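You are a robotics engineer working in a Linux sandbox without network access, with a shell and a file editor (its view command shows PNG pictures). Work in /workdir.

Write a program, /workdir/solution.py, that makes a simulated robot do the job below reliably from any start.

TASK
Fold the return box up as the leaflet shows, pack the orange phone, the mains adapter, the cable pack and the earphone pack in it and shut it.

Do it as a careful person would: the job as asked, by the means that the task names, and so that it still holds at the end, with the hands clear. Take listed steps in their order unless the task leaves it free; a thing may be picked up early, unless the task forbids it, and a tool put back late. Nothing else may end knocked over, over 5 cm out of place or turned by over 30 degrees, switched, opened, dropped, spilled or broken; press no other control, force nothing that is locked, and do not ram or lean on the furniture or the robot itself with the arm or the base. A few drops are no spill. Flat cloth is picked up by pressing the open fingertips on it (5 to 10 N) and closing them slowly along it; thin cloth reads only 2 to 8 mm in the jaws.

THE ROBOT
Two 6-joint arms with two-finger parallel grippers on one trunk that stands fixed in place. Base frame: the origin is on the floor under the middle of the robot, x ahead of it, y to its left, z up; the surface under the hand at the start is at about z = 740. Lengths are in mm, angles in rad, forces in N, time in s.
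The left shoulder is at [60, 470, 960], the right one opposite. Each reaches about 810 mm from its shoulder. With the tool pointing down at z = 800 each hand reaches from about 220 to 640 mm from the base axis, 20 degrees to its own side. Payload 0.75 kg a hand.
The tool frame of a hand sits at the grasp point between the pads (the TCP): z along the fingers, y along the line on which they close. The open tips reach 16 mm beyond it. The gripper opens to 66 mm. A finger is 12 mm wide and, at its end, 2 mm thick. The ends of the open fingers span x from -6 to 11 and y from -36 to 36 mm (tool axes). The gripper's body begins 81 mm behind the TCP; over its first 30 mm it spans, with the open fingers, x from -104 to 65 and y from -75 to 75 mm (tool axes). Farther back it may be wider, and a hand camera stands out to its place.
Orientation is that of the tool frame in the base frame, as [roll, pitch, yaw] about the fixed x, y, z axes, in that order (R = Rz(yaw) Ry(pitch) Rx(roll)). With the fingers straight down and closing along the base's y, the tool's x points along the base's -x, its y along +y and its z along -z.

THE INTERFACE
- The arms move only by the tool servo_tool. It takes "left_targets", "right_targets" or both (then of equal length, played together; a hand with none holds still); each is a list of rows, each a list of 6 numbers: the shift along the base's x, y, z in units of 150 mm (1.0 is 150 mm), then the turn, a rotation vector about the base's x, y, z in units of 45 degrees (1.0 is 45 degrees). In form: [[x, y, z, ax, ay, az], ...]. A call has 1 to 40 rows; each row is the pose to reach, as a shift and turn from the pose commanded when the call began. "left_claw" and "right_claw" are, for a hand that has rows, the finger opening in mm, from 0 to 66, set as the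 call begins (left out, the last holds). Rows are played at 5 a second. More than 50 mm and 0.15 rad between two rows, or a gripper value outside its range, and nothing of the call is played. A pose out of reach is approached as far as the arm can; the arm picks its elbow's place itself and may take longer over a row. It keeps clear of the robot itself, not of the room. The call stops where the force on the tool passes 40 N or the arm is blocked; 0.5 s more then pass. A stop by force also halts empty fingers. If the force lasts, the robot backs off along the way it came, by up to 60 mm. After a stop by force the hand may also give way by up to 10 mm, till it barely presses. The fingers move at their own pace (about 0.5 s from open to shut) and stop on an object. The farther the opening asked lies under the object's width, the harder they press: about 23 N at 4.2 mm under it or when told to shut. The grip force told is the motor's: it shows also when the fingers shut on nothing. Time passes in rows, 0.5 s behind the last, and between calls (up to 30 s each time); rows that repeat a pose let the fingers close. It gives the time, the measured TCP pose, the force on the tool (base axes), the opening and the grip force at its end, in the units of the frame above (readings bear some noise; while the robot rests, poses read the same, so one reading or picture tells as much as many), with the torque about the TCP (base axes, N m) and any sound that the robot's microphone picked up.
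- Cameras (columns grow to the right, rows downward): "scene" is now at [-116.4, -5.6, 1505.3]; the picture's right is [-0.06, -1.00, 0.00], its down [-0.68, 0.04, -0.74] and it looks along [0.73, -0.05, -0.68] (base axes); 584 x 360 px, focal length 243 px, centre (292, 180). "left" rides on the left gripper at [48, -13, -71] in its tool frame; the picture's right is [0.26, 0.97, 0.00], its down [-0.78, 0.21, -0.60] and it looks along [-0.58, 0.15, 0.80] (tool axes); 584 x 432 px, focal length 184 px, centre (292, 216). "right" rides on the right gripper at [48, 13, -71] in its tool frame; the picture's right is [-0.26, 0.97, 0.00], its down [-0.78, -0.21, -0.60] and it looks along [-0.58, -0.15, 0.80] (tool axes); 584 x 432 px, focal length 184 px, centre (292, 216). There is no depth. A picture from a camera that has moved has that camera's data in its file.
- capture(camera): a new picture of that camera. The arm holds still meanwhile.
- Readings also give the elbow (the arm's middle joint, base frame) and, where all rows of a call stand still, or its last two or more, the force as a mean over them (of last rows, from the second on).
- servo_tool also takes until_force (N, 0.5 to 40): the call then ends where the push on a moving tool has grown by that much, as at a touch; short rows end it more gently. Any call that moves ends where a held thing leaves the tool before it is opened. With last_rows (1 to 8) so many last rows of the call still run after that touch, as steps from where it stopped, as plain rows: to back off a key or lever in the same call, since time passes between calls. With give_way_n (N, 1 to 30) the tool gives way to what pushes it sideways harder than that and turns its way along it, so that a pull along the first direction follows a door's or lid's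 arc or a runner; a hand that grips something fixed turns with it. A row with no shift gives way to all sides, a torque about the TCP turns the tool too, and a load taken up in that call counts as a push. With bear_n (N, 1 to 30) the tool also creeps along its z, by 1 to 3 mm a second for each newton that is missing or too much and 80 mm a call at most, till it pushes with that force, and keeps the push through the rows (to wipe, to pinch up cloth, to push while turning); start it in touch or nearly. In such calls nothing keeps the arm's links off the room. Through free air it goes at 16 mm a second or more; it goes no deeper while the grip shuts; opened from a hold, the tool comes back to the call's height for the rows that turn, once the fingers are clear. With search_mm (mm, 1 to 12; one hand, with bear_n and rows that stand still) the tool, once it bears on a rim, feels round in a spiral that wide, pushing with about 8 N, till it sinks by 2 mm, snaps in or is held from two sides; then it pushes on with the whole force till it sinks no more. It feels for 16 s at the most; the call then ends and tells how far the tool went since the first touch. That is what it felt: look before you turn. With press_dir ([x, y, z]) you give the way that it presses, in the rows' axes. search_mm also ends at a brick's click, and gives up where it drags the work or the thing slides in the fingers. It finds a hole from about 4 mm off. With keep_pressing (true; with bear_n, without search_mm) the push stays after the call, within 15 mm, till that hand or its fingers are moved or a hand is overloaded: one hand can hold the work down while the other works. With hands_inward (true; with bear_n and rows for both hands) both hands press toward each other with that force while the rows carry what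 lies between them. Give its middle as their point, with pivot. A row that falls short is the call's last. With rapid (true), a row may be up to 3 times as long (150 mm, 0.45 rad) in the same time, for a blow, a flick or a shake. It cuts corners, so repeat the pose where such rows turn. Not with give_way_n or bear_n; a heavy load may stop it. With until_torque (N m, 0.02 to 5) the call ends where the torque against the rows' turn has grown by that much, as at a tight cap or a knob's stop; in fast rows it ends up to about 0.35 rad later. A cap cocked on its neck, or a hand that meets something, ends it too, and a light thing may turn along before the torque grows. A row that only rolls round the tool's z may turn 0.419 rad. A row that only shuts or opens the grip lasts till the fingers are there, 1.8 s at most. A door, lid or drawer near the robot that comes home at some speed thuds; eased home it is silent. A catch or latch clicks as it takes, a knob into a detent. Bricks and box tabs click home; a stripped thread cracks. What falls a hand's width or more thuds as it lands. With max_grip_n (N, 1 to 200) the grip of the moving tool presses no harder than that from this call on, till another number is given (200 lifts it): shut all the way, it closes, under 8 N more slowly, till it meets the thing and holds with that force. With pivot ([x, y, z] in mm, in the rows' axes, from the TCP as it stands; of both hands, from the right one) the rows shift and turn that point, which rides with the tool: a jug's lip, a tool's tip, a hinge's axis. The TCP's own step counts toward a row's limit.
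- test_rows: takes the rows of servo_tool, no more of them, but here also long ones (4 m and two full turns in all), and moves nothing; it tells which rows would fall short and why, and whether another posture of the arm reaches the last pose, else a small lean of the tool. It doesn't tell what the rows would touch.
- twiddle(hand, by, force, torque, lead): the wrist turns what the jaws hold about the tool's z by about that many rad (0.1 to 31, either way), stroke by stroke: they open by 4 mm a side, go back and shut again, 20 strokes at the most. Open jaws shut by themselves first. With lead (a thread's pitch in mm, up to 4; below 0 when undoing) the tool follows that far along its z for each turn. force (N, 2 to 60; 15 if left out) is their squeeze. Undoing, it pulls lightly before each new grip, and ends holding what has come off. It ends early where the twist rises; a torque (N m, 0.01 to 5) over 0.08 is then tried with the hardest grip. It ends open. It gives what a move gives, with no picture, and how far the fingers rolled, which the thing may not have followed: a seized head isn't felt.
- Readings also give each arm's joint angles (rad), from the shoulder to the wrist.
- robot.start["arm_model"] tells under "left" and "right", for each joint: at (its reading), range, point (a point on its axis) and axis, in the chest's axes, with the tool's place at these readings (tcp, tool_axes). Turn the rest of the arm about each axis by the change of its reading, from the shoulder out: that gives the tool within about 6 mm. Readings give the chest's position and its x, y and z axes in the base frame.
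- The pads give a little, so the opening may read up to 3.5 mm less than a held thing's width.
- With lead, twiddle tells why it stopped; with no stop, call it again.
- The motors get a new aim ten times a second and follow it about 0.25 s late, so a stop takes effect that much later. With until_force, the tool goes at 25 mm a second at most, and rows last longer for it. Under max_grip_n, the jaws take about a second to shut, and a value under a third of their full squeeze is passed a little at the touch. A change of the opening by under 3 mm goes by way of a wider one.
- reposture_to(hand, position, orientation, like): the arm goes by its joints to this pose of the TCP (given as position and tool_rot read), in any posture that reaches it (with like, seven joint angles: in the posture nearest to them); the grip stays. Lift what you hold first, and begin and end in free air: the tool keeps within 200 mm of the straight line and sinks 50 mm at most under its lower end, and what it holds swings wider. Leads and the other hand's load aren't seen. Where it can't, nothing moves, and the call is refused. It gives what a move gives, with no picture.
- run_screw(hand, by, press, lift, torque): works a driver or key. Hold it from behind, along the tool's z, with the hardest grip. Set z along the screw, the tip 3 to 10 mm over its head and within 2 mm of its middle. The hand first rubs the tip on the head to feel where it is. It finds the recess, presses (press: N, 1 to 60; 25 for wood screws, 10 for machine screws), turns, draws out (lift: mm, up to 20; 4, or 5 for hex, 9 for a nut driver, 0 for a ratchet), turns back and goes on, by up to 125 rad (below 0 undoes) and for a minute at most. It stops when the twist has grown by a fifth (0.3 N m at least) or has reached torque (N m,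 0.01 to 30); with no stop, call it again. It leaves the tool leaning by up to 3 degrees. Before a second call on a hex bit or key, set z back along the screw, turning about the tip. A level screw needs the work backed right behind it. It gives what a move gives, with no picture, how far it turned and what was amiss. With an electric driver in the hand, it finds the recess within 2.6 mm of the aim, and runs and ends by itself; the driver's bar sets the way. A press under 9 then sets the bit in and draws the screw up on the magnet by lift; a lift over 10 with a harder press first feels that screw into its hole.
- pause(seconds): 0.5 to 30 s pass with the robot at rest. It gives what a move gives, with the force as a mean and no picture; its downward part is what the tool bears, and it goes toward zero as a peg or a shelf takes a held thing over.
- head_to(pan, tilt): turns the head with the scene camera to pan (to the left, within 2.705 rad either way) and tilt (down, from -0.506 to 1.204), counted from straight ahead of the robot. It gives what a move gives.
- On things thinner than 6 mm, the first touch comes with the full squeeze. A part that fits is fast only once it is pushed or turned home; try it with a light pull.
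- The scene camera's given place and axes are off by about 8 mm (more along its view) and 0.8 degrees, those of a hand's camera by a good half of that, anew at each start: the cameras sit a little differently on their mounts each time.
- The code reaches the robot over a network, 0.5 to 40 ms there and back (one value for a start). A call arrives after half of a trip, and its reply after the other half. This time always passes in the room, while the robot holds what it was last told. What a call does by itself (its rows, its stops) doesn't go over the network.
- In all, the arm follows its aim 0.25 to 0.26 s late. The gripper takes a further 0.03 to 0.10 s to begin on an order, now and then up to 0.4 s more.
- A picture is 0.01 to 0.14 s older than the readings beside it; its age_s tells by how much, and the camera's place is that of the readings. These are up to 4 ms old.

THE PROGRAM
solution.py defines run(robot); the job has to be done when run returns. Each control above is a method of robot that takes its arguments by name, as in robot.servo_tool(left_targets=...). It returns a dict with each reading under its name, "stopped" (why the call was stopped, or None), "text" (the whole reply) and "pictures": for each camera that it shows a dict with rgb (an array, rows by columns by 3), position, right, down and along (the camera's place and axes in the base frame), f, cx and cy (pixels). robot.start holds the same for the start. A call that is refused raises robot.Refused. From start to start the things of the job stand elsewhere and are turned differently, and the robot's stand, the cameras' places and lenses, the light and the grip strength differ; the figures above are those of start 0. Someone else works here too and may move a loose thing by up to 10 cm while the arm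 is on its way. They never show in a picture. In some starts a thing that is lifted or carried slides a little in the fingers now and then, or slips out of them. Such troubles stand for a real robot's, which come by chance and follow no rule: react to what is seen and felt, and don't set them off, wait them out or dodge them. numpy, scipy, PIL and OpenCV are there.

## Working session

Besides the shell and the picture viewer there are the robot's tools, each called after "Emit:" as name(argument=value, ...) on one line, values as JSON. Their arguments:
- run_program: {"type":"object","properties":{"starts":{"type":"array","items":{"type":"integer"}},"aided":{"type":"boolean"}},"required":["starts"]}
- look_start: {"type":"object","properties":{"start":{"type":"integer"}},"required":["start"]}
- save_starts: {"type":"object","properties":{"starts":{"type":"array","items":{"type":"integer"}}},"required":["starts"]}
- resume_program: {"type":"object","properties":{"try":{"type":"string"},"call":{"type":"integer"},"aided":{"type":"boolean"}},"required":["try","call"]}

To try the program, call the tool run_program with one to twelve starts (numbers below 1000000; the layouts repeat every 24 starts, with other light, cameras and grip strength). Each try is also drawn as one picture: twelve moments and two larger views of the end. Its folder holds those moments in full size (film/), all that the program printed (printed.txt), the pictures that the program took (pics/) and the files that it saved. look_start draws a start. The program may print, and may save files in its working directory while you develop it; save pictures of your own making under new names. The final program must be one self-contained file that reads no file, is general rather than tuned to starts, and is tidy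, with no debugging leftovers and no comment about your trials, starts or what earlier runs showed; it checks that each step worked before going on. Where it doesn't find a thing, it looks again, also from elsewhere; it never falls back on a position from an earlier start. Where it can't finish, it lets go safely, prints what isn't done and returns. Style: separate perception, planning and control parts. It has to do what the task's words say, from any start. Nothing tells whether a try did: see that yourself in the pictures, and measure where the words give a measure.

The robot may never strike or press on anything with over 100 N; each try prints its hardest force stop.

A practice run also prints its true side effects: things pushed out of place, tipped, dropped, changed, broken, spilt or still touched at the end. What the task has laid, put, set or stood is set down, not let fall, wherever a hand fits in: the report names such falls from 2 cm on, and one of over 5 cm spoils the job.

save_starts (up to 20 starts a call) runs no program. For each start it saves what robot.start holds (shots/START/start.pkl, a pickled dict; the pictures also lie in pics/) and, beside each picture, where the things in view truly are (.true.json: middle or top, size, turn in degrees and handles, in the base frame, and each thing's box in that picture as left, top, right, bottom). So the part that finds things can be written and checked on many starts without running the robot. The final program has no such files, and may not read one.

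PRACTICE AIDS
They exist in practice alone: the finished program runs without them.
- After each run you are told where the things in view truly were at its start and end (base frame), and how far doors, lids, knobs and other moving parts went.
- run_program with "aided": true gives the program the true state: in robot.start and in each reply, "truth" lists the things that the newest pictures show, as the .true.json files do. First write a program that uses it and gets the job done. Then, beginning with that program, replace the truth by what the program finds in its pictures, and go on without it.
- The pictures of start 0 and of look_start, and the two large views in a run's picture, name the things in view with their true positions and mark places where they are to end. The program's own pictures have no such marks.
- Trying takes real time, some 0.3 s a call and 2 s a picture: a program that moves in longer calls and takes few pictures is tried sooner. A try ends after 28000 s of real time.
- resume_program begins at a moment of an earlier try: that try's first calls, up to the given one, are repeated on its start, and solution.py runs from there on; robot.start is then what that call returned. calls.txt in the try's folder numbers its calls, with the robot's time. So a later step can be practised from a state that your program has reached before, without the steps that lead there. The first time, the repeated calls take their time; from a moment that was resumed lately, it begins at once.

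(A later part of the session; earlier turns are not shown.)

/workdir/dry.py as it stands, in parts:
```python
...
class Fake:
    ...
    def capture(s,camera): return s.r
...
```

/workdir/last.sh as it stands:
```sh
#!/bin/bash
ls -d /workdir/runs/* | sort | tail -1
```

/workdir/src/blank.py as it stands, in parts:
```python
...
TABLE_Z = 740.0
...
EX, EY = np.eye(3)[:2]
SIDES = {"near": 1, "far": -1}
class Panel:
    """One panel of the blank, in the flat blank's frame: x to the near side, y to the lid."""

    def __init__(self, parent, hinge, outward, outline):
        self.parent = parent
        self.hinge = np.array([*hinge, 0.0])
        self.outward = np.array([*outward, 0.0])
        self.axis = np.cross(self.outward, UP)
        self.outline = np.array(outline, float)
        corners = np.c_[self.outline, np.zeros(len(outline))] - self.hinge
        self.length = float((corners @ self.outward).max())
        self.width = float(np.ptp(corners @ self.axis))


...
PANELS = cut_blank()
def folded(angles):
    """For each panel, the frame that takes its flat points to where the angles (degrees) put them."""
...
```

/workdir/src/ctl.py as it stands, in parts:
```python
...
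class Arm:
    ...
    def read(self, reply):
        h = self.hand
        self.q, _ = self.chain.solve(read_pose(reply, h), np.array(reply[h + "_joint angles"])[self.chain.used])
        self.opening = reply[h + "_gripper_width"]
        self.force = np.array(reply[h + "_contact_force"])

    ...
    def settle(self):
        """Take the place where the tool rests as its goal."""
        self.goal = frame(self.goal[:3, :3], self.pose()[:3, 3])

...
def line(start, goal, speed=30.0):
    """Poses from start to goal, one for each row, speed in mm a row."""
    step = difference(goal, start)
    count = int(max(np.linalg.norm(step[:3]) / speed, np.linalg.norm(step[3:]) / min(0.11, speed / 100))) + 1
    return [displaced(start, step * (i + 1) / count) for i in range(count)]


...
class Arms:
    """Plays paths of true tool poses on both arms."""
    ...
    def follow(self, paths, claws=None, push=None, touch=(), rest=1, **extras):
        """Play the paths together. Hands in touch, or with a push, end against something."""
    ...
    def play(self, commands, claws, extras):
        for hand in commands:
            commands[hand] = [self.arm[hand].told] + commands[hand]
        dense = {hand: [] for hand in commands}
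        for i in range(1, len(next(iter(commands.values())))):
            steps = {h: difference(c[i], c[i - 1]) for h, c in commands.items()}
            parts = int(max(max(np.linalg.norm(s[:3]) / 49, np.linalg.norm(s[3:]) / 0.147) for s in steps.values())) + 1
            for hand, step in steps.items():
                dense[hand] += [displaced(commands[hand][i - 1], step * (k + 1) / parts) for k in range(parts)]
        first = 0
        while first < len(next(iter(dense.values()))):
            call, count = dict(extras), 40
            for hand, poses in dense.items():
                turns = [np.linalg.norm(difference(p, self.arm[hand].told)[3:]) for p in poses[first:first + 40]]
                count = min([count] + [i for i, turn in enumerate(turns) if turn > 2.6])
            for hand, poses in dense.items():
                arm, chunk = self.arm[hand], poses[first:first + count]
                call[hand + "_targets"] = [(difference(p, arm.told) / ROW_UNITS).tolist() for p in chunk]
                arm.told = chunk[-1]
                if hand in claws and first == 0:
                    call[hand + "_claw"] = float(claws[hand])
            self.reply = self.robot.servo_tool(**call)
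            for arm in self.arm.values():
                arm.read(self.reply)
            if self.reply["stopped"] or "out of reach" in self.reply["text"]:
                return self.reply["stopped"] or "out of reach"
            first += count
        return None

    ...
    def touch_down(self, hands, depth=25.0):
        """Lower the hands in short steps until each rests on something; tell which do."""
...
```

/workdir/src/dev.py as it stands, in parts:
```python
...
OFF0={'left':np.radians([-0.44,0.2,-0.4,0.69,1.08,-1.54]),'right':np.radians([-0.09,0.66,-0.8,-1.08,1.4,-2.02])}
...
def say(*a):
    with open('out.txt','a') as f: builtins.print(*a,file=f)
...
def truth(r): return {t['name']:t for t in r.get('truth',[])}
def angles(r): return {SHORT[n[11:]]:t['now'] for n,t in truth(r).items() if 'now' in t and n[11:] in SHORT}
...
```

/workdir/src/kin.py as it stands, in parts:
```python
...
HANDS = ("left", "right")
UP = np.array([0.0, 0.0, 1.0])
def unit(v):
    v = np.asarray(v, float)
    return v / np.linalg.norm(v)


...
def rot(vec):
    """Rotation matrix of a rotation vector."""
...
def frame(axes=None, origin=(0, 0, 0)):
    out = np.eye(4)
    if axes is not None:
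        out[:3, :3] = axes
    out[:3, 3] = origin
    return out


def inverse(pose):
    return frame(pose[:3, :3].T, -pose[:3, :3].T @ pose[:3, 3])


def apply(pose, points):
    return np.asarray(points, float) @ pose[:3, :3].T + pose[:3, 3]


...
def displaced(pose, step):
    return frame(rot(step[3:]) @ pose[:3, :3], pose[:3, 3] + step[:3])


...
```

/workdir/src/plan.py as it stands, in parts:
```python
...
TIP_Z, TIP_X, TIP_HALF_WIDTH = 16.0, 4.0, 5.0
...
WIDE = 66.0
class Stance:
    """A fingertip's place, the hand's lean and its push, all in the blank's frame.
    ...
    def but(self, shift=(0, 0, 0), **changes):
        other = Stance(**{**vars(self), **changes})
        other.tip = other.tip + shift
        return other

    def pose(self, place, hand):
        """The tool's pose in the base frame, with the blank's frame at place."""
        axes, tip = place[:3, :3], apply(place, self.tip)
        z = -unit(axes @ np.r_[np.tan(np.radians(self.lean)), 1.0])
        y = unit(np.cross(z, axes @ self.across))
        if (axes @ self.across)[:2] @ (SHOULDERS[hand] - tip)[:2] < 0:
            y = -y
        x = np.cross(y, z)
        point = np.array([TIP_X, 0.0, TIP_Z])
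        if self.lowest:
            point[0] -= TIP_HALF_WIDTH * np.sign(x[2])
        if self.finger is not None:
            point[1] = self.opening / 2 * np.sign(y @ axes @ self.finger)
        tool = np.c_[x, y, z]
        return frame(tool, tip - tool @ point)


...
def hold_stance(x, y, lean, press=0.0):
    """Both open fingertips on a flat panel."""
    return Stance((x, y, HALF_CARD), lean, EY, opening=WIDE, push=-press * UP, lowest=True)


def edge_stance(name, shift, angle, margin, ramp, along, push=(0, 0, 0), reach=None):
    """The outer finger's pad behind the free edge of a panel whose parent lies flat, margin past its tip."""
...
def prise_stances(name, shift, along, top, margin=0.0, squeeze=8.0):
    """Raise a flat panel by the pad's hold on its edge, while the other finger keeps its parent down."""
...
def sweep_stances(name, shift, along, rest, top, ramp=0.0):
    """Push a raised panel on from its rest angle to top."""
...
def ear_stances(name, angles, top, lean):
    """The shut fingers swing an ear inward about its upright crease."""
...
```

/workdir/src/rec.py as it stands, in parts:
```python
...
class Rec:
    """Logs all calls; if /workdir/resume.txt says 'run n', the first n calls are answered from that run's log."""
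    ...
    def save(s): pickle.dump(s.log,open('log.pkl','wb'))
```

View /workdir/start0/pics/000_scene.png

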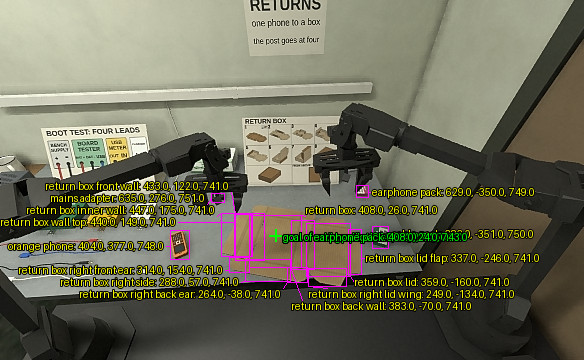

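View /workdir/runs/021_start0/film.png

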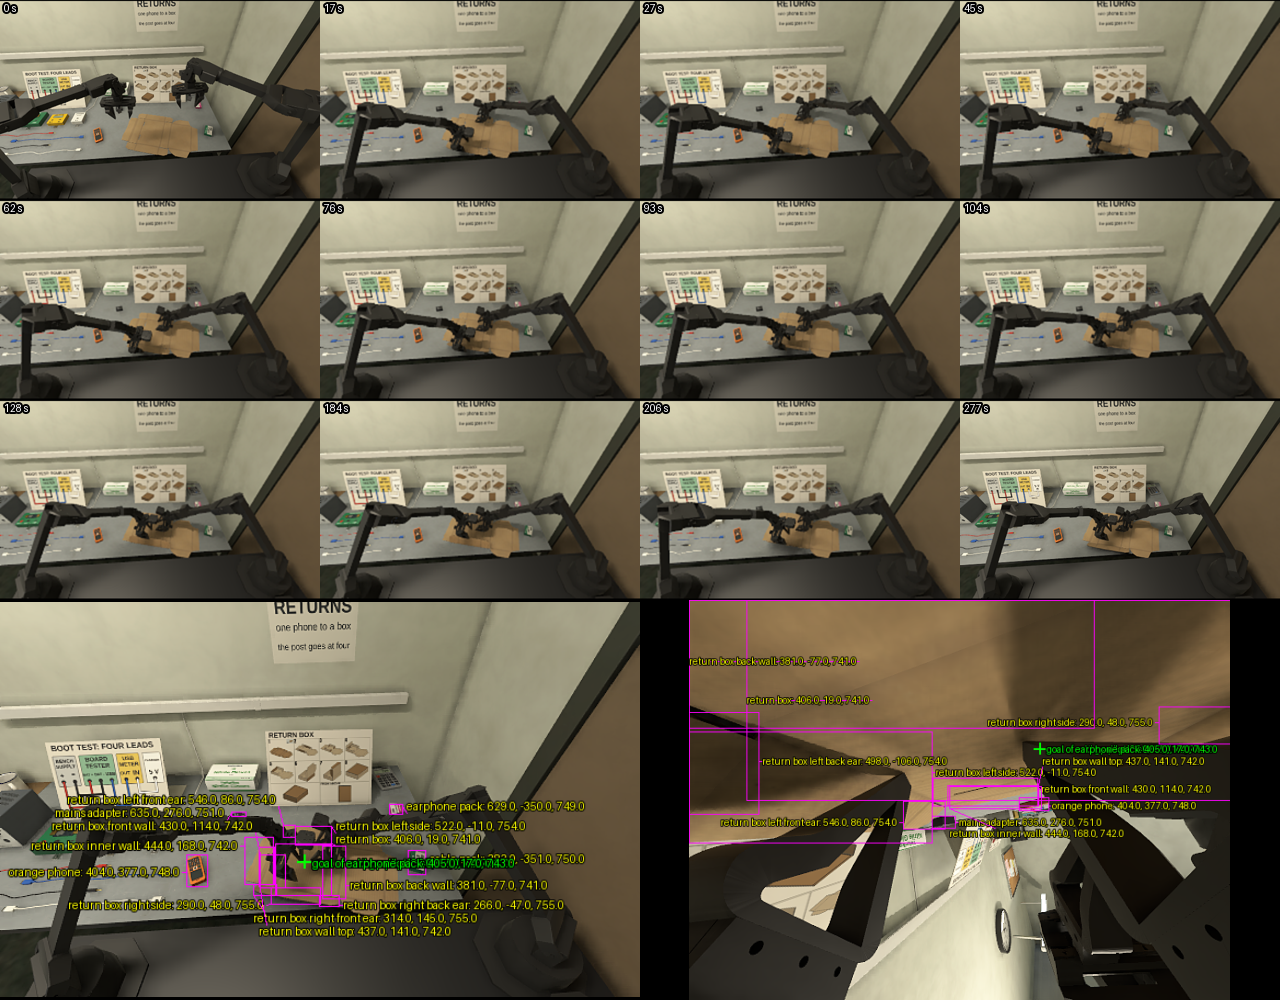

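```bash
cd /workdir && python -c "
import json
d=json.load(open('shots/0/pics/000_scene.true.json'))
for t in d['things']: print(t)
print({k:v for k,v in d.items() if k!='things'})
"; cat src/plot.py; ls v pics | head -50
```

```text
{'name': 'return box', 'centre': [408.0, 26.0, 741.0], 'size': [198.0, 148.0, 3.0], 'yaw': 165.0, 'tilt': 0, 'foot_top_z': [740.0, 743.0], 'box': [249, 215, 301, 267]}
{'name': 'orange phone', 'centre': [404.0, 377.0, 748.0], 'size': [46.0, 108.0, 16.0], 'yaw': 114.0, 'tilt': 0, 'foot_top_z': [740.0, 756.0], 'box': [170, 230, 189, 259]}
{'name': 'return box inside', 'top': [408.0, 24.0, 743.0], 'size': [171.0, 111.0], 'yaw': 165.0}
{'name': 'mains adapter', 'centre': [635.0, 276.0, 751.0], 'size': [38.0, 50.0, 22.0], 'yaw': 11.0, 'tilt': 0, 'foot_top_z': [740.0, 762.0], 'box': [211, 193, 224, 202]}
{'name': 'cable pack', 'centre': [383.0, -351.0, 750.0], 'size': [70.0, 46.0, 20.0], 'yaw': -24.0, 'tilt': 0, 'foot_top_z': [740.0, 760.0], 'box': [372, 226, 388, 248]}
{'name': 'earphone pack', 'centre': [629.0, -350.0, 749.0], 'size': [62.0, 44.0, 19.0], 'yaw': 174.0, 'tilt': 0, 'foot_top_z': [740.0, 759.0], 'box': [356, 185, 368, 197]}
{'name': 'return box right front ear', 'centre': [314.0, 154.0, 741.0], 'handles': [[324.0, 175.0, 741.0]], 'moves': 'turns', 'axis': [0.97, -0.25, 0.0], 'pivot': [306.0, 126.0, 741.0], 'now': -0.0, 'shut_open': [90.0, 0.0], 'box': [229, 257, 249, 272]}
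{'name': 'return box right side', 'centre': [288.0, 57.0, 741.0], 'moves': 'turns', 'axis': [0.25, 0.97, 0.0], 'pivot': [312.0, 51.0, 741.0], 'now': 0.0, 'shut_open': [90.0, 0.0], 'box': [245, 259, 290, 281]}
{'name': 'return box front wall', 'centre': [433.0, 122.0, 741.0], 'moves': 'turns', 'axis': [0.97, -0.25, 0.0], 'pivot': [427.0, 98.0, 741.0], 'now': -0.0, 'shut_open': [90.0, 0.0], 'box': [235, 213, 264, 260]}
{'name': 'return box wall top', 'centre': [440.0, 149.0, 741.0], 'moves': 'turns', 'axis': [0.97, -0.25, 0.0], 'pivot': [439.0, 145.0, 741.0], 'now': -0.0, 'shut_open': [90.0, 0.0], 'box': [234, 214, 252, 256]}
{'name': 'return box inner wall', 'centre': [447.0, 175.0, 741.0], 'handles': [[451.0, 191.0, 741.0]], 'moves': 'turns', 'axis': [0.97, -0.25, 0.0], 'pivot': [441.0, 152.0, 741.0], 'now': -0.0, 'shut_open': [90.0, 0.0], 'box': [221, 213, 251, 256]}
{'name': 'return box lid', 'centre': [359.0, -160.0, 741.0], 'moves': 'turns', 'axis': [-0.97, 0.25, 0.0], 'pivot': [377.0, -93.0, 741.0], 'now': -0.0, 'shut_open': [90.0, 0.0], 'box': [306, 223, 350, 276]}
{'name': 'return box right lid wing', 'centre': [249.0, -134.0, 741.0], 'handles': [[232.0, -142.0, 741.0]], 'moves': 'turns', 'axis': [0.25, 0.97, 0.0], 'pivot': [268.0, -136.0, 741.0], 'now': 0.0, 'shut_open': [90.0, 0.0], 'box': [308, 268, 346, 286]}
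{'name': 'return box lid flap', 'centre': [337.0, -246.0, 741.0], 'handles': [[333.0, -258.0, 741.0]], 'moves': 'turns', 'axis': [-0.97, 0.25, 0.0], 'pivot': [342.0, -227.0, 741.0], 'now': 0.0, 'shut_open': [90.0, 0.0], 'box': [348, 229, 361, 274]}
{'name': 'return box right back ear', 'centre': [264.0, -38.0, 741.0], 'handles': [[263.0, -59.0, 741.0]], 'moves': 'turns', 'axis': [-0.97, 0.25, 0.0], 'pivot': [270.0, -11.0, 741.0], 'now': 0.0, 'shut_open': [90.0, 0.0], 'box': [287, 267, 307, 282]}
{'name': 'return box back wall', 'centre': [383.0, -70.0, 741.0], 'moves': 'turns', 'axis': [-0.97, 0.25, 0.0], 'pivot': [389.0, -46.0, 741.0], 'now': -0.0, 'shut_open': [90.0, 0.0], 'box': [291, 220, 314, 269]}
{'time_s': 0.0}
import cv2, numpy as np
COL=[(200,60,0),(0,0,220),(0,150,0),(150,0,150),(0,140,200),(120,120,0),(80,80,80),(200,0,200)]
def panel(series,title='',w=420,h=200,dots=False):
    im=np.full((h,w,3),255,np.uint8)
    S=[(np.arange(len(s)),np.array(s,float)) if not isinstance(s,tuple) else (np.array(s[0],float),np.array(s[1],float)) for s in series]
    xs=np.concatenate([s[0] for s in S]); ys=np.concatenate([s[1] for s in S])
    x0,x1,y0,y1=np.nanmin(xs),np.nanmax(xs)+1e-9,np.nanmin(ys),np.nanmax(ys)+1e-9
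    X=lambda x:int(40+(x-x0)/(x1-x0)*(w-50)); Y=lambda y:int(h-16-(y-y0)/(y1-y0)*(h-32))
    if y0<0<y1: cv2.line(im,(40,Y(0)),(w,Y(0)),(190,190,190),1)
    if x0<0<x1: cv2.line(im,(X(0),0),(X(0),h),(190,190,190),1)
    for (x,y),c in zip(S,COL*3):
        P=[(X(a),Y(b)) for a,b in zip(x,y) if np.isfinite(b)]
        if not dots: cv2.polylines(im,[np.array(P)],False,c,1,cv2.LINE_AA)
        for p in P: cv2.circle(im,p,2 if dots else 1,c,-1)
    t=lambda s,p:cv2.putText(im,s,p,0,0.38,(0,0,0),1,cv2.LINE_AA)
    t(title,(60,11)); t(f'{y1:.3g}',(0,20)); t(f'{y0:.3g}',(0,h-16)); t(f'{x0:.3g}',(40,h-2)); t(f'{x1:.3g}',(w-40,h-2))
    return im
def grid(ims,cols,name='/workdir/v/a.png'):
    h=max(i.shape[0] for i in ims); w=max(i.shape[1] for i in ims)
    ims=[cv2.copyMakeBorder(i,0,h-i.shape[0],0,w-i.shape[1],cv2.BORDER_CONSTANT) for i in ims]
    while len(ims)%cols: ims.append(np.zeros_like(ims[0]))
    cv2.imwrite(name,np.vstack([np.hstack(ims[i:i+cols]) for i in range(0,len(ims),cols)]))
pics:

v:
a.png
all0.png
all1.png
b.png
half.npy
left.png
right.png
scene.png
```

```bash
cd /workdir && python - <<'E'
import re
s=open('src/plan.py').read()
s=s.replace('''        tool = np.c_[x, y, z]
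        return frame(tool, tip - tool @ point)
''','''        tool = np.c_[x, y, z]
        return frame(tool, tip - tool @ point), point
''').replace('''"""The tool's pose in the base frame, with the blank's frame at place."""''','''"""The tool's pose in the base frame, with the blank's frame at place, and the tip in tool axes."""''')
open('src/plan.py','w').write(s)
E
cat > src/hands.py <<'E'
from ctl import *
from plan import *


class Hands:
    """Plays stances, given in the blank's frame, on the two arms."""

    def __init__(self, arms, box):
        self.arms, self.box = arms, box
        self.level = {hand: 0.0 for hand in HANDS}
        self.stance = {}

    def pose(self, hand, stance):
        pose, self.arms[hand].contact = stance.pose(self.box.place, hand)
        pose[2, 3] += self.level[hand]
        return pose

    def tip(self, hand):
        """Where the working fingertip is, in the blank's frame."""
        arm = self.arms[hand]
        return apply(inverse(self.box.place) @ arm.pose(), arm.contact) - self.level[hand] * UP

    def play(self, stances, rest=1, touch=(), **options):
        """One row for each stance."""
        paths = {h: [self.pose(h, s) for s in row] for h, row in stances.items()}
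        push = {h: [self.box.place[:3, :3] @ s.push for s in row] for h, row in stances.items()}
        self.stance.update({h: row[-1] for h, row in stances.items()})
        return self.arms.follow(paths, push=push, rest=rest, touch=touch, **options)

    def go(self, stances, speed=30.0, **options):
        self.stance.update(stances)
        return self.arms.go({h: self.pose(h, s) for h, s in stances.items()}, speed, **options)

    def lifted(self, hand, height):
        """The hand's goal raised so that its lowest fingertip is at least that far over the table."""
        arm = self.arms[hand]
        tips = apply(arm.goal, [[TIP_X, y, TIP_Z] for y in (-WIDE / 2, WIDE / 2)])
        return displaced(arm.goal, np.r_[max(0.0, TABLE_Z + height - tips[:, 2].min()) * UP, 0, 0, 0])

    def rise(self, hands, height):
        self.arms.go({h: self.lifted(h, height) for h in hands}, 20.0)

    def travel(self, stances, height=85.0, speed=12.0):
        """Up, across and down again to the stances, without their push."""
        paths = {}
        for hand, stance in stances.items():
            over = self.pose(hand, stance.but(max(0.0, height - stance.tip[2]) * UP))
            up = self.lifted(hand, height)
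            paths[hand] = line(self.arms[hand].goal, up, 20.0) + line(up, over)
        self.arms.follow(paths, claws={h: s.opening for h, s in stances.items()})
        return self.go(stances, speed)

    def land(self, stances, height=85.0, depth=16.0):
        """Bring the fingertips down on what lies at the stances; tell which hands felt it."""
        self.travel({h: s.but(22 * UP) for h, s in stances.items()}, height)
        self.go({h: s.but(7 * UP) for h, s in stances.items()}, 6.0)
        landed = self.arms.touch_down(list(stances), depth)
        for hand in landed:
            self.level[hand] += self.arms[hand].pose()[2, 3] - self.pose(hand, stances[hand])[2, 3]
        return landed

    def hold(self, hand, stance, height=85.0):
        """Press the blank down with one hand; the push stays till that hand is moved."""
        self.land({hand: stance}, height)
        self.play({hand: [stance.but(push=stance.push / 2), stance]})
E
cat > src/devjob.py <<'E'
from dev import *
from hands import *
import os,glob,time
NAMES={'front wall':'front wall','wall top':'wall top','inner wall':'inner wall','back wall':'back wall','lid':'lid','lid flap':'flap'}
for a,b in (('side','side'),('front ear','front ear'),('back ear','back ear'),('lid wing','wing')):
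    NAMES['right '+a]='near '+b; NAMES['left '+a]='far '+b
def abbr(n): return ''.join(w[0] for w in n.split()).upper() if ' ' in n else n
class TrueBox:
    def __init__(s): s.angles={n:0. for n in PANELS if n!='base'}; s.place=None; s.items={}; s.seen=[]
    def update(s,r):
        T=truth(r); b=T.get('return box')
        for n,t in T.items():
            if 'size' in t and 'centre' in t and n!='return box': s.items[n]=t
        if not b: return
        flip=abs(b['yaw'])<90
        def nm(n):
            n=NAMES[n]
            return n.replace('near','@').replace('far','near').replace('@','far') if flip else n
        parts={nm(n[11:]):t for n,t in T.items() if 'now' in t and n[11:] in NAMES}; s.seen=list(parts)
        for n,t in parts.items(): s.angles[n]=t['now']
        F=folded(s.angles); yaw=np.radians(b['yaw']); M=np.diag([-1. if flip else 1,1,1])
        P=[np.zeros(3)]+[apply(F[PANELS[n].parent],PANELS[n].hinge) for n in parts if PANELS[n].parent in list(parts)+['base'] and 'ear' not in n and 'wing' not in n]
        Q=[b['centre']]+[t['pivot'] for n,t in parts.items() if PANELS[n].parent in list(parts)+['base'] and 'ear' not in n and 'wing' not in n]
        P=(np.array(P)@M)[:,:2]; Q=np.array(Q)[:,:2]; p,q=P-P.mean(0),Q-Q.mean(0)
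        yaw=np.arctan2((p[:,0]*q[:,1]-p[:,1]*q[:,0]).sum()+3000*np.sin(yaw),(p*q).sum()+3000*np.cos(yaw)); R=rot([0,0,yaw])
        s.place=frame(R@M,[*(Q.mean(0)-R[:2,:2]@P.mean(0)),741.5]); s.yaw=np.degrees(yaw)%360; s.tilt=b['tilt']; s.z=b['centre'][2]
    def __str__(s): return f"[{s.place[0,3]:.0f} {s.place[1,3]:.0f} {s.yaw:.1f}"+(f" t{s.tilt} z{s.z:.0f}" if s.tilt else '')+"] "+' '.join(f'{abbr(n)}{v:.0f}'+('' if n in s.seen else '?') for n,v in s.angles.items() if abs(v)>.6)
def staged(Job,stages):
    def run(robot):
        rec=Rec(robot); first=0; base=0
        if os.path.exists('/workdir/from.txt'):
            r,name=open('/workdir/from.txt').read().split()
            job,base=pickle.load(open(glob.glob('/workdir/runs/'+r+'*')[0]+f'/{name}.snap','rb')); job.robot=job.arms.robot=rec; first=stages.index(name)+1
        else: job=Job(rec)
        try:
            for name in stages[first:]:
                getattr(job,name)(); say('==',name,'call',base+rec.n,'clock',job.arms.reply['clock'],'out',job.box)
                job.robot=job.arms.robot=None; pickle.dump((job,base+rec.n),open(f'{name}.snap','wb')); job.robot=job.arms.robot=rec
        finally: rec.save()
    return run
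E
cat > src/job.py <<'E'
from devjob import *

HOME = np.array([400.0, 30.0])


class Job:
    def __init__(self, robot):
        self.robot = robot
        self.arms = Arms(robot)
        self.box = TrueBox()
        self.box.update(robot.start)
        self.hands = Hands(self.arms, self.box)
        for h in HANDS:
            self.arms[h].offsets = OFF0[h]
            self.arms[h].goal = self.arms[h].pose()
        self.front, self.back = HANDS if self.box.place[1, 1] < 0 else HANDS[::-1]

    def look(self, *cameras):
        for c in cameras:
            self.box.update(self.robot.capture(camera=c))
        if not cameras:
            self.box.update(self.arms.reply)

    def rep(self, tag):
        import copy
        b = copy.deepcopy(self.box); b.update(self.arms.reply); r = self.arms.reply
        say(tag, *[f"{h[0]}{(apply(inverse(b.place) @ self.arms[h].pose(), self.arms[h].contact)-self.hands.level[h]*UP).round().astype(int)}F{(b.place[:3,:3].T @ self.arms[h].force).round().astype(int)}".replace('  ',' ').replace('  ',' ') for h in HANDS],
            (r['stopped'] or '')[:40], 'OOR' * ('out of reach' in r['text']), r.get('sound') or r.get('sounds') or '', b)

    def centre_blank(self):
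        hands, box = self.hands, self.box
        holds = {self.front: hold_stance(0, -90, (0, -15), 8), self.back: hold_stance(0, 160, (0, 15), 8)}
        hands.land(holds); self.rep('landed')
        hands.play({h: [s.but(push=s.push / 2), s] for h, s in holds.items()})
        start = box.place
        turn = -np.arctan2(-start[1, 0], -start[0, 0])
        shift = np.r_[HOME - start[:2, 3], 0]
        count = int(max(np.linalg.norm(shift) + 200 * abs(turn), 1) / 6) + 1
        places = [frame(rot(UP * turn * k / count) @ start[:3, :3], start[:3, 3] + shift * k / count) for k in range(1, count + 1)]
        paths, push = {}, {}
        for h, s in holds.items():
            paths[h] = [displaced(s.pose(p, h)[0], np.r_[hands.level[h] * UP, 0, 0, 0]) for p in places]
            way = unit(paths[h][-1][:3, 3] - paths[h][0][:3, 3])
            push[h] = s.push + way * 4
        self.arms.follow(paths, push=push); self.rep('dragged')
        for h in HANDS: self.arms[h].settle()
        hands.rise(HANDS, 40); self.look('scene'); self.rep('up')

    def prise_pair(self, part, tilts, top=33):
        hands = self.hands
        names = {self.front: "near " + part, self.back: "far " + part}
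        along = {self.front: lambda ramp: (0, -tilts[0]), self.back: lambda ramp: (0, tilts[1] + 0.55 * min(ramp - 5, 0))}
        shift = {self.front: -8 * EY, self.back: 8 * EY}
        if part == "wing":
            shift = {h: s + 14 * EY for h, s in shift.items()}
        at = lambda h, gap, push=(0, 0, 0): edge_stance(names[h], shift[h], 0, 0, 7, along[h](7), push, PANELS[names[h]].length + gap)
        say('landed', hands.land({h: at(h, 5.5) for h in names}, depth=13), hands.level)
        hands.play({h: [at(h, gap, -PANELS[names[h]].outward * n - 2 * UP) for gap, n in zip((4, 2.3, .7, -1), (1, 2, 4, 9))] for h in names}); self.rep('in')
        rows = {h: prise_stances(names[h], shift[h], along[h], top, 0, 9) for h in names}
        hands.play(rows, rest=10); self.rep('top')
        hands.play({h: [s.but(push=(0, 0, 0)) for s in r[-2:2:-1]] for h, r in rows.items()}, touch=HANDS)
        hands.go({h: at(h, 7).but(15 * UP) for h in names}, 6); self.look(); self.rep('let go')

    def prise_sides(self):
        self.prise_pair("side", (25, 44))

    def sweep(self, name, hand, shift, along, top, hold=25):
        hands, rest = self.hands, self.box.angles[name]
        rows = sweep_stances(name, shift, along, rest, top)
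        first = rows[0].but(PANELS[name].outward * 7, push=(0, 0, 0))
        first.tip[2] = max(first.tip[2], 1.5)
        hands.travel({hand: first}); self.rep('at')
        for s in rows: s.tip[2] = max(s.tip[2], 1.5)
        hands.play({hand: rows}, rest=hold); self.rep('top')
        back = [s.but(push=(0, 0, 0)) for s in rows[::-1]][1:int(top * .5 / 6) + 2]
        hands.play({hand: back}, touch=[hand]); self.rep('back')

    def fold_sides(self):
        hands = self.hands
        hands.hold(self.back, hold_stance(-45, 20, (0, 45), 16))
        self.sweep("near side", self.front, -8 * EY, (0, -25), 127)
        hands.rise(HANDS, 70); self.look()
        hands.travel({self.back: hold_stance(-110, 60, (0, 44)).but(85 * UP)})
        hands.hold(self.front, hold_stance(35, -20, (0, -35), 16))
        self.sweep("far side", self.back, 8 * EY, (0, 40), 127)
        hands.rise(HANDS, 70); self.look('scene')

    def fold_ears(self):
        hands = self.hands
        for end, hand, holder, sign in (("front", self.front, self.back, -1), ("back", self.back, self.front, 1)):
            hands.travel({hand: Stance((60, sign * 120, 90), (0, sign * 20), EY)})
            hands.hold(holder, hold_stance(0, -sign * 40, (0, -sign * 35), 14)); self.look()
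            for side in SIDES:
                rows = ear_stances(f"{side} {end} ear", self.box.angles, 132, (0, sign * 20))
                hands.travel({hand: rows[0].but(push=(0, 0, 0))}); self.rep('at')
                hands.play({hand: rows}, rest=20); self.rep('top')
                hands.play({hand: [s.but(push=(0, 0, 0)) for s in rows[-2:-10:-1]]}, touch=[hand]); self.rep('back')
            hands.rise(HANDS, 80); self.look('scene')
E
cat > solution.py <<'E'
import sys; sys.path.insert(0,'/workdir/src')
from job import *
run=staged(Job,['centre_blank','prise_sides','fold_sides','fold_ears'])
E
rm -f from.txt resume.txt; python dry.py 0; cat /tmp/dry/out.txt | cut -c1-200 | head -50; python - <<'E'
import pickle
l=pickle.load(open('/workdir/runs/021_start0/log.pkl','rb')); print([k for k in l[5][2]]); print(l[5][2]['text'][:300])
E
```

```text
left min [ 0.5  0.2  0.4 -0.   0.3 -1.8] max [1.  1.1 2.1 0.9 1.5 0.9] last [ 0.5  1.1  0.4  0.3  1.5 -1.3] minabs q4 0.34
right min [ 0.6  0.1  1.1 -0.   0.3 -1.8] max [0.9 1.  1.8 1.4 1.7 0.9] last [ 0.8  0.7  1.6  0.9  0.3 -1.2] minabs q4 0.31
96 calls
landed l[ -1 -90 -8]F[0 0 0] r[ -1 159 -8]F[0 0 1]    [408 26 165.4] 
dragged l[ 39 -87 8]F[0 0 0] r[-39 156 -1]F[0 0 1]    [408 26 165.4] 
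up l[ 34 -83 55]F[0 0 0] r[-45 149 56]F[0 0 1]    [408 26 165.4] 
== centre_blank call 19 clock 0.0 out [408 26 165.4] 
landed [] {'left': 0.0, 'right': 0.0}
in l[128 -13 1]F[0 0 0] r[-115 -1 -9]F[0 0 1]    [408 26 165.4] 
top l[122 -16 22]F[0 0 0] r[-113 2 15]F[0 0 1]    [408 26 165.4] 
let go l[156 -8 14]F[0 0 0] r[-155 8 14]F[0 0 1]    [408 26 165.4] 
== prise_sides call 37 clock 0.0 out [408 26 165.4] 
at l[155 -8 1]F[0 0 0] r[-39 34 -21]F[0 0 1]    [408 26 165.4] 
top l[ 60 -15 42]F[0 0 0] r[-39 34 -21]F[0 0 1]    [408 26 165.4] 
back l[126 -8 47]F[0 0 0] r[-39 34 -21]F[0 0 1]    [408 26 165.4] 
at l[ 45 -32 -17]F[0 0 0] r[-156 8 2]F[0 0 1]    [408 26 165.4] 
top l[ 45 -32 -17]F[0 0 0] r[-54 7 37]F[0 0 1]    [408 26 165.4] 
back l[ 45 -32 -17]F[0 0 0] r[-126 8 46]F[0 0 1]    [408 26 165.4] 
== fold_sides call 77 clock 0.0 out [408 26 165.4] 
at l[ 125 -110 -21]F[0 0 0] r[ 6 52 -16]F[0 0 1]    [408 26 165.4] 
top l[133 -47 34]F[0 0 0] r[ 6 52 -16]F[0 0 1]    [408 26 165.4] 
back l[124 -98 38]F[0 0 0] r[ 6 52 -16]F[0 0 1]    [408 26 165.4] 
['stopped', 'text', 'clock', 'left_position', 'left_tool_rot', 'left_contact_force', 'left_torque', 'left_gripper_width', 'left_finger_force', 'left_joint angles', 'left_elbow', 'right_position', 'right_tool_rot', 'right_contact_force', 'right_torque', 'right_gripper_width', 'right_finger_force', 'right_joint angles', 'right_elbow', "left joints allow a turn about the tool's z of", "right joints allow a turn about the tool's z of", 'chest position', 'chest axes', 'head pan, tilt', 'truth', 'pictures']
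clock: 9.2
left_position: [289.2, 62.5, 768.1]
left_tool_rot: [2.998, 0.433, 1.264]
left_contact_force: [-1.5, 2.2, 3.7]
left_torque: [0.13, 0.2, -0.18]
left_gripper_width: 65.9
left_finger_force: 0.1
left_joint angles: [0.955, 0.552, 0.0, 1.927, 0.742, 0.37, -1.552]
left_elbow: [180.0, 300.0, 1184.Traceback (most recent call last):
  File "/workdir/dry.py", line 27, in <module>
    try: runpy.run_path('/workdir/solution.py')['run'](f)
         ~~~~~~~~~~~~~~~~~~~~~~~~~~~~~~~~~~~~~~~~~~~~~^^^
  File "/workdir/src/devjob.py", line 37, in run
    getattr(job,name)(); say('==',name,'call',base+rec.n,'clock',job.arms.reply['clock'],'out',job.box)
    ~~~~~~~~~~~~~~~~~^^
  File "/workdir/src/job.py", line 95, in fold_ears
    hands.travel({hand: rows[0].but(push=(0, 0, 0))}); self.rep('at')
    ~~~~~~~~~~~~^^^^^^^^^^^^^^^^^^^^^^^^^^^^^^^^^^^^^
  File "/workdir/src/hands.py", line 51, in travel
    return self.go(stances, speed)
           ~~~~~~~^^^^^^^^^^^^^^^^
  File "/workdir/src/hands.py", line 32, in go
    return self.arms.go({h: self.pose(h, s) for h, s in stances.items()}, speed, **options)
           ~~~~~~~~~~~~^^^^^^^^^^^^^^^^^^^^^^^^^^^^^^^^^^^^^^^^^^^^^^^^^^^^^^^^^^^^^^^^^^^^
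  File "/workdir/src/ctl.py", line 181, in go
    return self.follow({h: line(self.arm[h].goal, g, speed) for h, g in goals.items()}, **options)
           ~~~~~~~~~~~^^^^^^^^^^^^^^^^^^^^^^^^^^^^^^^^^^^^^^^^^^^^^^^^^^^^^^^^^^^^^^^^^^^^^^^^^^^^
  File "/workdir/src/ctl.py", line 129, in follow
    raise OutOfReach(f"{hand} hand at {pose[:3, 3].round()}")
ctl.OutOfReach: left hand at [558. 103. 760.]
```

```bash
cd /workdir && python - <<'E'
s=open('src/job.py').read()
s=s.replace("""        hands.play({hand: back}, touch=[hand]); self.rep('back')

""","""        hands.play({hand: back}, touch=[hand]); self.rep('back')
        self.box.angles[name] = CREASE_KEEPS * top

""")
s=s.replace("""    def look(self, *cameras):
""","""    def look(self, *cameras):
        if 'dry' in os.getcwd(): return
""")
open('src/job.py','w').write(s)
E
python dry.py 0 2>&1 | tail -5
```

```text
left min [ 0.5  0.2  0.4 -0.   0.3 -1.8] max [1.  1.2 2.1 0.9 1.5 0.9] last [ 0.7  0.6  1.5  0.7  0.9 -1.6] minabs q4 0.34
right min [ 0.6  0.1  1.1 -0.   0.3 -1.8] max [1.1 1.  1.9 1.4 1.7 0.9] last [ 0.7  0.6  1.4  0.3  0.8 -0.7] minabs q4 0.31
122 calls
```

Emit:
run_program(starts=[0], aided=true)

```text
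start 0: the program crashed; ended at 26 s after 19 calls; force stops 0; side effects: none; picture: runs/022_start0/film.png
truly, at the start (base frame, mm): return box middle [408.0, 26.0, 741.0], turned 165.0 degrees; orange phone middle [404.0, 377.0, 748.0], turned 114.0 degrees; return box inside top [408.0, 24.0, 743.0], turned 165.0 degrees; mains adapter middle [635.0, 276.0, 751.0], turned 11.0 degrees; cable pack middle [383.0, -351.0, 750.0], turned -24.0 degrees; earphone pack middle [629.0, -350.0, 749.0], turned 174.0 degrees; return box right front ear middle [314.0, 154.0, 741.0], turned to -0.0 degrees (shut 90.0, open 0.0); return box right side middle [288.0, 57.0, 741.0], turned to 0.0 degrees (shut 90.0, open 0.0); return box front wall middle [433.0, 122.0, 741.0], turned to -0.0 degrees (shut 90.0, open 0.0); return box wall top middle [440.0, 149.0, 741.0], turned to -0.0 degrees (shut 90.0, open 0.0); return box inner wall middle [447.0, 175.0, 741.0], turned to -0.0 degrees (shut 90.0, open 0.0); return box lid middle [359.0, -160.0, 741.0], turned to -0.0 degrees (shut 90.0, open 0.0); return box right lid wing middle [249.0, -134.0, 741.0], turned to 0.0 degrees (shut 90.0, open 0.0); return box lid flap middle [337.0, -246.0, 741.0], turned to 0.0 degrees (shut 90.0, open 0.0); return box right back ear middle [264.0, -38.0, 741.0], turned to 0.0 degrees (shut 90.0, open 0.0); return box back wall middle [383.0, -70.0, 741.0], turned to -0.0 degrees (shut 90.0, open 0.0)
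truly, at the end (base frame, mm): return box middle [408.0, 28.0, 742.0], turned 176.0 degrees; orange phone middle [404.0, 377.0, 748.0], turned 114.0 degrees; return box inside top [408.0, 26.0, 743.0], turned 176.0 degrees; mains adapter middle [635.0, 276.0, 751.0], turned 11.0 degrees; cable pack middle [383.0, -351.0, 750.0], turned -24.0 degrees; earphone pack middle [629.0, -350.0, 749.0], turned 174.0 degrees; return box left side middle [532.0, 19.0, 742.0], turned to 0.0 degrees (shut 90.0, open 0.0); return box right side middle [285.0, 37.0, 742.0], turned to 0.0 degrees (shut 90.0, open 0.0); return box left back ear middle [525.0, -79.0, 742.0], turned to 0.0 degrees (shut 90.0, open 0.0); return box right front ear middle [292.0, 136.0, 742.0], turned to 0.0 degrees (shut 90.0, open 0.0); return box right back ear middle [278.0, -61.0, 742.0], turned to 0.0 degrees (shut 90.0, open 0.0); return box left front ear middle [538.0, 119.0, 742.0], turned to 0.0 degrees (shut 90.0, open 0.0); return box front wall middle [415.0, 126.0, 742.0], turned to -0.0 degrees (shut 90.0, open 0.0); return box back wall middle [401.0, -71.0, 742.0], turned to -0.0 degrees (shut 90.0, open 0.0); return box wall top middle [417.0, 154.0, 742.0], turned to 0.1 degrees (shut 90.0, open 0.0); return box left lid wing middle [507.0, -175.0, 742.0], turned to 0.1 degrees (shut 90.0, open 0.0)
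truly, parts that move: return box right front ear turns from 90 (shut) to 0 (open) degrees: -0 at the start, -0 to -0 on the way, 0 at the end; return box right side turns from 90 (shut) to 0 (open) degrees: 0 at the start, 0 to 0 on the way, 0 at the end; return box front wall turns from 90 (shut) to 0 (open) degrees: -0 at the start, -0 to -0 on the way, -0 at the end; return box wall top turns from 90 (shut) to 0 (open) degrees: -0 at the start, -0 to 0.1 on the way, 0.1 at the end; return box inner wall turns from 90 (shut) to 0 (open) degrees: -0 at the start, -0 to -0 on the way, 0 at the end; return box lid turns from 90 (shut) to 0 (open) degrees: -0 at the start, -0 to -0 on the way, 0 at the end; return box right lid wing turns from 90 (shut) to 0 (open) degrees: 0 at the start, 0 to 0.1 on the way, 0.1 at the end; return box lid flap turns from 90 (shut) to 0 (open) degrees: 0 at the start, 0 to 0.2 on the way, 0.2 at the end
Traceback (most recent call last):
  File "/workdir/src/devjob.py", line 37, in run
    getattr(job,name)(); say('==',name,'call',base+rec.n,'clock',job.arms.reply['clock'],'out',job.box)
    ~~~~~~~~~~~~~~~~~^^
  File "/workdir/src/job.py", line 66, in prise_sides
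    self.prise_pair("side", (25, 44))
    ~~~~~~~~~~~~~~~^^^^^^^^^^^^^^^^^^
  File "/workdir/src/job.py", line 58, in prise_pair
    say('landed', hands.land({h: at(h, 5.5) for h in names}, depth=13), hands.level)
                  ~~~~~~~~~~^^^^^^^^^^^^^^^^^^^^^^^^^^^^^^^^^^^^^^^^^^
  File "/workdir/src/hands.py", line 57, in land
    landed = self.arms.touch_down(list(stances), depth)
  File "/workdir/src/ctl.py", line 189, in touch_down
    self.follow({h: [displaced(self.arm[h].goal, np.r_[-steps[h] * UP, 0, 0, 0])] for h in moving},
    ~~~~~~~~~~~^^^^^^^^^^^^^^^^^^^^^^^^^^^^^^^^^^^^^^^^^^^^^^^^^^^^^^^^^^^^^^^^^^^^^^^^^^^^^^^^^^^^
  File "/workdir/src/ctl.py", line 129, in follow
    raise OutOfReach(f"{hand} hand at {pose[:3, 3].round()}")
ctl.OutOfReach: right hand at [530.   7. 762.]
```

```bash
cd /workdir && cat $(./last.sh)/out.txt; python - <<'E'
import pickle,numpy as np
l=pickle.load(open('/workdir/runs/022_start0/log.pkl','rb'))
for i,(n,k,r) in enumerate(l[1:]):
    if n=='servo_tool': print(i+1,len(k.get('left_targets',k.get('right_targets'))),np.round(r['right_joint angles'],2),r['right_position'],r['right_contact_force'],r['stopped'],r['text'][r['text'].find('pan, tilt')+28:][:200] if 'reach' in r['text'] else '')
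E
```

```text
landed l[ -2 -89 2]F[13 -7 13] r[ 1 161 2]F[ 3 8 11]    [408 26 165.3] 
dragged l[ 19 -89 2]F[-10 6 -1] r[ -8 161 2]F[10 4 9]    [409 29 175.9] 
up l[ 19 -89 39]F[ 2 0 -6] r[-11 162 40]F[ 1 1 -6]    [408 28 176.0] 
== centre_blank call 15 clock 19.2 out [408 28 176.0] 
1 19 [ 0.79  0.4   0.    1.8   0.2   0.7  -0.61] [365.6, -122.2, 844.3] [0.8, 1.9, 5.0] None 
2 7 [ 0.78  0.53  0.    1.82  0.26  0.56 -0.69] [369.8, -122.7, 784.5] [2.6, 2.0, 4.3] None 
3 4 [ 0.78  0.57  0.    1.83  0.28  0.52 -0.71] [368.1, -123.1, 768.9] [-0.5, -1.1, 4.9] None 
4 1 [ 0.78  0.57  0.    1.83  0.28  0.51 -0.71] [367.7, -123.4, 768.1] [5.6, 4.8, -1.1] None 
5 1 [ 0.79  0.57  0.    1.83  0.28  0.51 -0.7 ] [367.9, -123.4, 767.7] [0.1, -0.8, 3.8] None 
6 1 [ 0.79  0.57  0.    1.83  0.28  0.51 -0.7 ] [367.5, -123.7, 766.2] [-0.5, -2.2, 4.6] None 
7 1 [ 0.79  0.58  0.    1.83  0.28  0.5  -0.7 ] [366.9, -124.4, 764.1] [-3.1, -4.2, 3.9] None 
8 1 [ 0.79  0.58  0.    1.83  0.28  0.5  -0.71] [367.2, -124.0, 763.6] [-1.6, -2.2, 4.7] None 
9 1 [ 0.79  0.58  0.    1.83  0.28  0.5  -0.71] [367.5, -123.6, 763.2] [-1.6, -3.3, 5.9] None 
10 1 [ 0.79  0.58  0.    1.83  0.28  0.5  -0.71] [367.7, -123.2, 763.1] [-0.8, -3.0, 8.1] None 
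11 1 [ 0.79  0.58  0.    1.83  0.28  0.5  -0.71] [367.7, -123.2, 762.9] [-5.2, -6.7, 10.6] None 
12 3 [ 0.79  0.58  0.    1.83  0.28  0.5  -0.72] [367.8, -122.9, 763.1] [-5.1, -4.9, 7.0] None 
13 12 [ 0.7   0.65  0.    1.68  0.34  0.63 -1.08] [404.8, -125.4, 763.1] [-10.4, -3.6, 8.6] None 
14 3 [ 0.7   0.57  0.    1.67  0.31  0.73 -1.04] [407.8, -127.7, 801.4] [-0.8, -1.3, -6.4] None 
16 11 [ 0.61  1.06  0.    0.72  0.79  1.01 -1.1 ] [533.9, 8.5, 853.9] [-18.6, -12.6, 1.5] None 
17 7 [ 0.62  1.18  0.    0.71  0.83  0.92 -1.19] [534.0, 10.1, 783.5] [8.9, 5.4, -0.4] None 
18 4 [ 0.62  1.21  0.    0.69  0.84  0.93 -1.2 ] [533.4, 11.0, 773.9] [-14.1, -10.7, 5.7] None 
19 1 [ 0.62  1.21  0.    0.7   0.84  0.92 -1.21] [533.0, 10.6, 769.5] [-5.6, -3.6, 3.3] None 
```

```bash
cd /workdir && python - <<'E'
s=open('src/job.py').read()
s=s.replace("HOME = np.array([400.0, 30.0])","HOME = np.array([385.0, 30.0])")
s=s.replace("push[h] = s.push + way * 4","push[h] = s.push + way * 7")
s=s.replace("""        shift = {self.front: -8 * EY, self.back: 8 * EY}
        if part == "wing":
            shift = {h: s + 14 * EY for h, s in shift.items()}
""","""        shift = {self.front: 14 * EY, self.back: 30 * EY}
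        if part == "wing":
            shift = {self.front: -8 * EY, self.back: 6 * EY}
""")
s=s.replace("hold_stance(-45, 20, (0, 45), 16)","hold_stance(-45, 30, (0, 42), 16)").replace('self.front, -8 * EY, (0, -25)','self.front, 2 * EY, (0, -25)')
s=s.replace("hold_stance(35, -20, (0, -35), 16)","hold_stance(35, 0, (0, -35), 16)").replace('self.back, 8 * EY, (0, 40)','self.back, 30 * EY, (0, 42)')
open('src/job.py','w').write(s)
E
python dry.py 0 2>&1 | tail -5
```

```text
left min [ 0.5  0.2  0.4 -0.   0.3 -1.8] max [1.  1.2 2.1 0.9 1.5 0.9] last [ 0.7  0.6  1.5  0.7  0.9 -1.6] minabs q4 0.35
right min [ 0.6  0.1  1.2 -0.   0.3 -1.6] max [1.1 1.  1.9 1.3 1.7 0.9] last [ 0.7  0.6  1.4  0.3  0.8 -0.7] minabs q4 0.3
121 calls
```

Emit:
run_program(starts=[0], aided=true)

```text
start 0: the program ran to its end; ended at 202 s after 114 calls; force stops 2, the hardest at 45 N; side effects: none; picture: runs/023_start0/film.png
truly, at the start (base frame, mm): return box middle [408.0, 26.0, 741.0], turned 165.0 degrees; orange phone middle [404.0, 377.0, 748.0], turned 114.0 degrees; return box inside top [408.0, 24.0, 743.0], turned 165.0 degrees; mains adapter middle [635.0, 276.0, 751.0], turned 11.0 degrees; cable pack middle [383.0, -351.0, 750.0], turned -24.0 degrees; earphone pack middle [629.0, -350.0, 749.0], turned 174.0 degrees; return box right front ear middle [314.0, 154.0, 741.0], turned to -0.0 degrees (shut 90.0, open 0.0); return box right side middle [288.0, 57.0, 741.0], turned to 0.0 degrees (shut 90.0, open 0.0); return box front wall middle [433.0, 122.0, 741.0], turned to -0.0 degrees (shut 90.0, open 0.0); return box wall top middle [440.0, 149.0, 741.0], turned to -0.0 degrees (shut 90.0, open 0.0); return box inner wall middle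 [447.0, 175.0, 741.0], turned to -0.0 degrees (shut 90.0, open 0.0); return box lid middle [359.0, -160.0, 741.0], turned to -0.0 degrees (shut 90.0, open 0.0); return box right lid wing middle [249.0, -134.0, 741.0], turned to 0.0 degrees (shut 90.0, open 0.0); return box lid flap middle [337.0, -246.0, 741.0], turned to 0.0 degrees (shut 90.0, open 0.0); return box right back ear middle [264.0, -38.0, 741.0], turned to 0.0 degrees (shut 90.0, open 0.0); return box back wall middle [383.0, -70.0, 741.0], turned to -0.0 degrees (shut 90.0, open 0.0)
truly, at the end (base frame, mm): return box middle [408.0, 14.0, 741.0], turned 175.0 degrees; orange phone middle [404.0, 377.0, 748.0], turned 114.0 degrees; return box inside top [408.0, 12.0, 743.0], turned 175.0 degrees; mains adapter middle [635.0, 276.0, 751.0], turned 11.0 degrees; cable pack middle [383.0, -351.0, 750.0], turned -24.0 degrees; earphone pack middle [629.0, -350.0, 749.0], turned 174.0 degrees; return box left back ear middle [522.0, -95.0, 743.0], turned to -0.2 degrees (shut 90.0, open 0.0); return box front wall middle [417.0, 112.0, 742.0], turned to 0.0 degrees (shut 90.0, open 0.0); return box left side middle [531.0, 3.0, 743.0], turned to 4.0 degrees (shut 90.0, open 0.0); return box left lid wing middle [503.0, -191.0, 742.0], turned to 0.2 degrees (shut 90.0, open 0.0); return box wall top middle [419.0, 140.0, 742.0], turned to 0.1 degrees (shut 90.0, open 0.0); return box back wall middle [399.0, -85.0, 741.0], turned to 0.0 degrees (shut 90.0, open 0.0); return box inner wall middle [422.0, 167.0, 742.0], turned to 0.0 degrees (shut 90.0, open 0.0); return box left front ear middle [540.0, 102.0, 743.0], turned to 0.0 degrees (shut 90.0, open 0.0); return box right side middle [285.0,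 25.0, 744.0], turned to 5.0 degrees (shut 90.0, open 0.0); return box lid middle [391.0, -178.0, 741.0], turned to -0.0 degrees (shut 90.0, open 0.0)
truly, parts that move: return box right front ear turns from 90 (shut) to 0 (open) degrees: -0 at the start, -0.3 to -0 on the way, 0 at the end; return box right side turns from 90 (shut) to 0 (open) degrees: 0 at the start, 0 to 7.4 on the way, 5 at the end; return box front wall turns from 90 (shut) to 0 (open) degrees: -0 at the start, -0 to 0.2 on the way, 0 at the end; return box wall top turns from 90 (shut) to 0 (open) degrees: -0 at the start, -0 to 0.1 on the way, 0.1 at the end; return box inner wall turns from 90 (shut) to 0 (open) degrees: -0 at the start, -0 to -0 on the way, 0 at the end; return box lid turns from 90 (shut) to 0 (open) degrees: -0 at the start, -0.1 to -0 on the way, -0 at the end; return box right lid wing turns from 90 (shut) to 0 (open) degrees: 0 at the start, 0 to 0.1 on the way, 0.1 at the end; return box lid flap turns from 90 (shut) to 0 (open) degrees: 0 at the start, 0 to 0.1 on the way, 0.1 at the end
```

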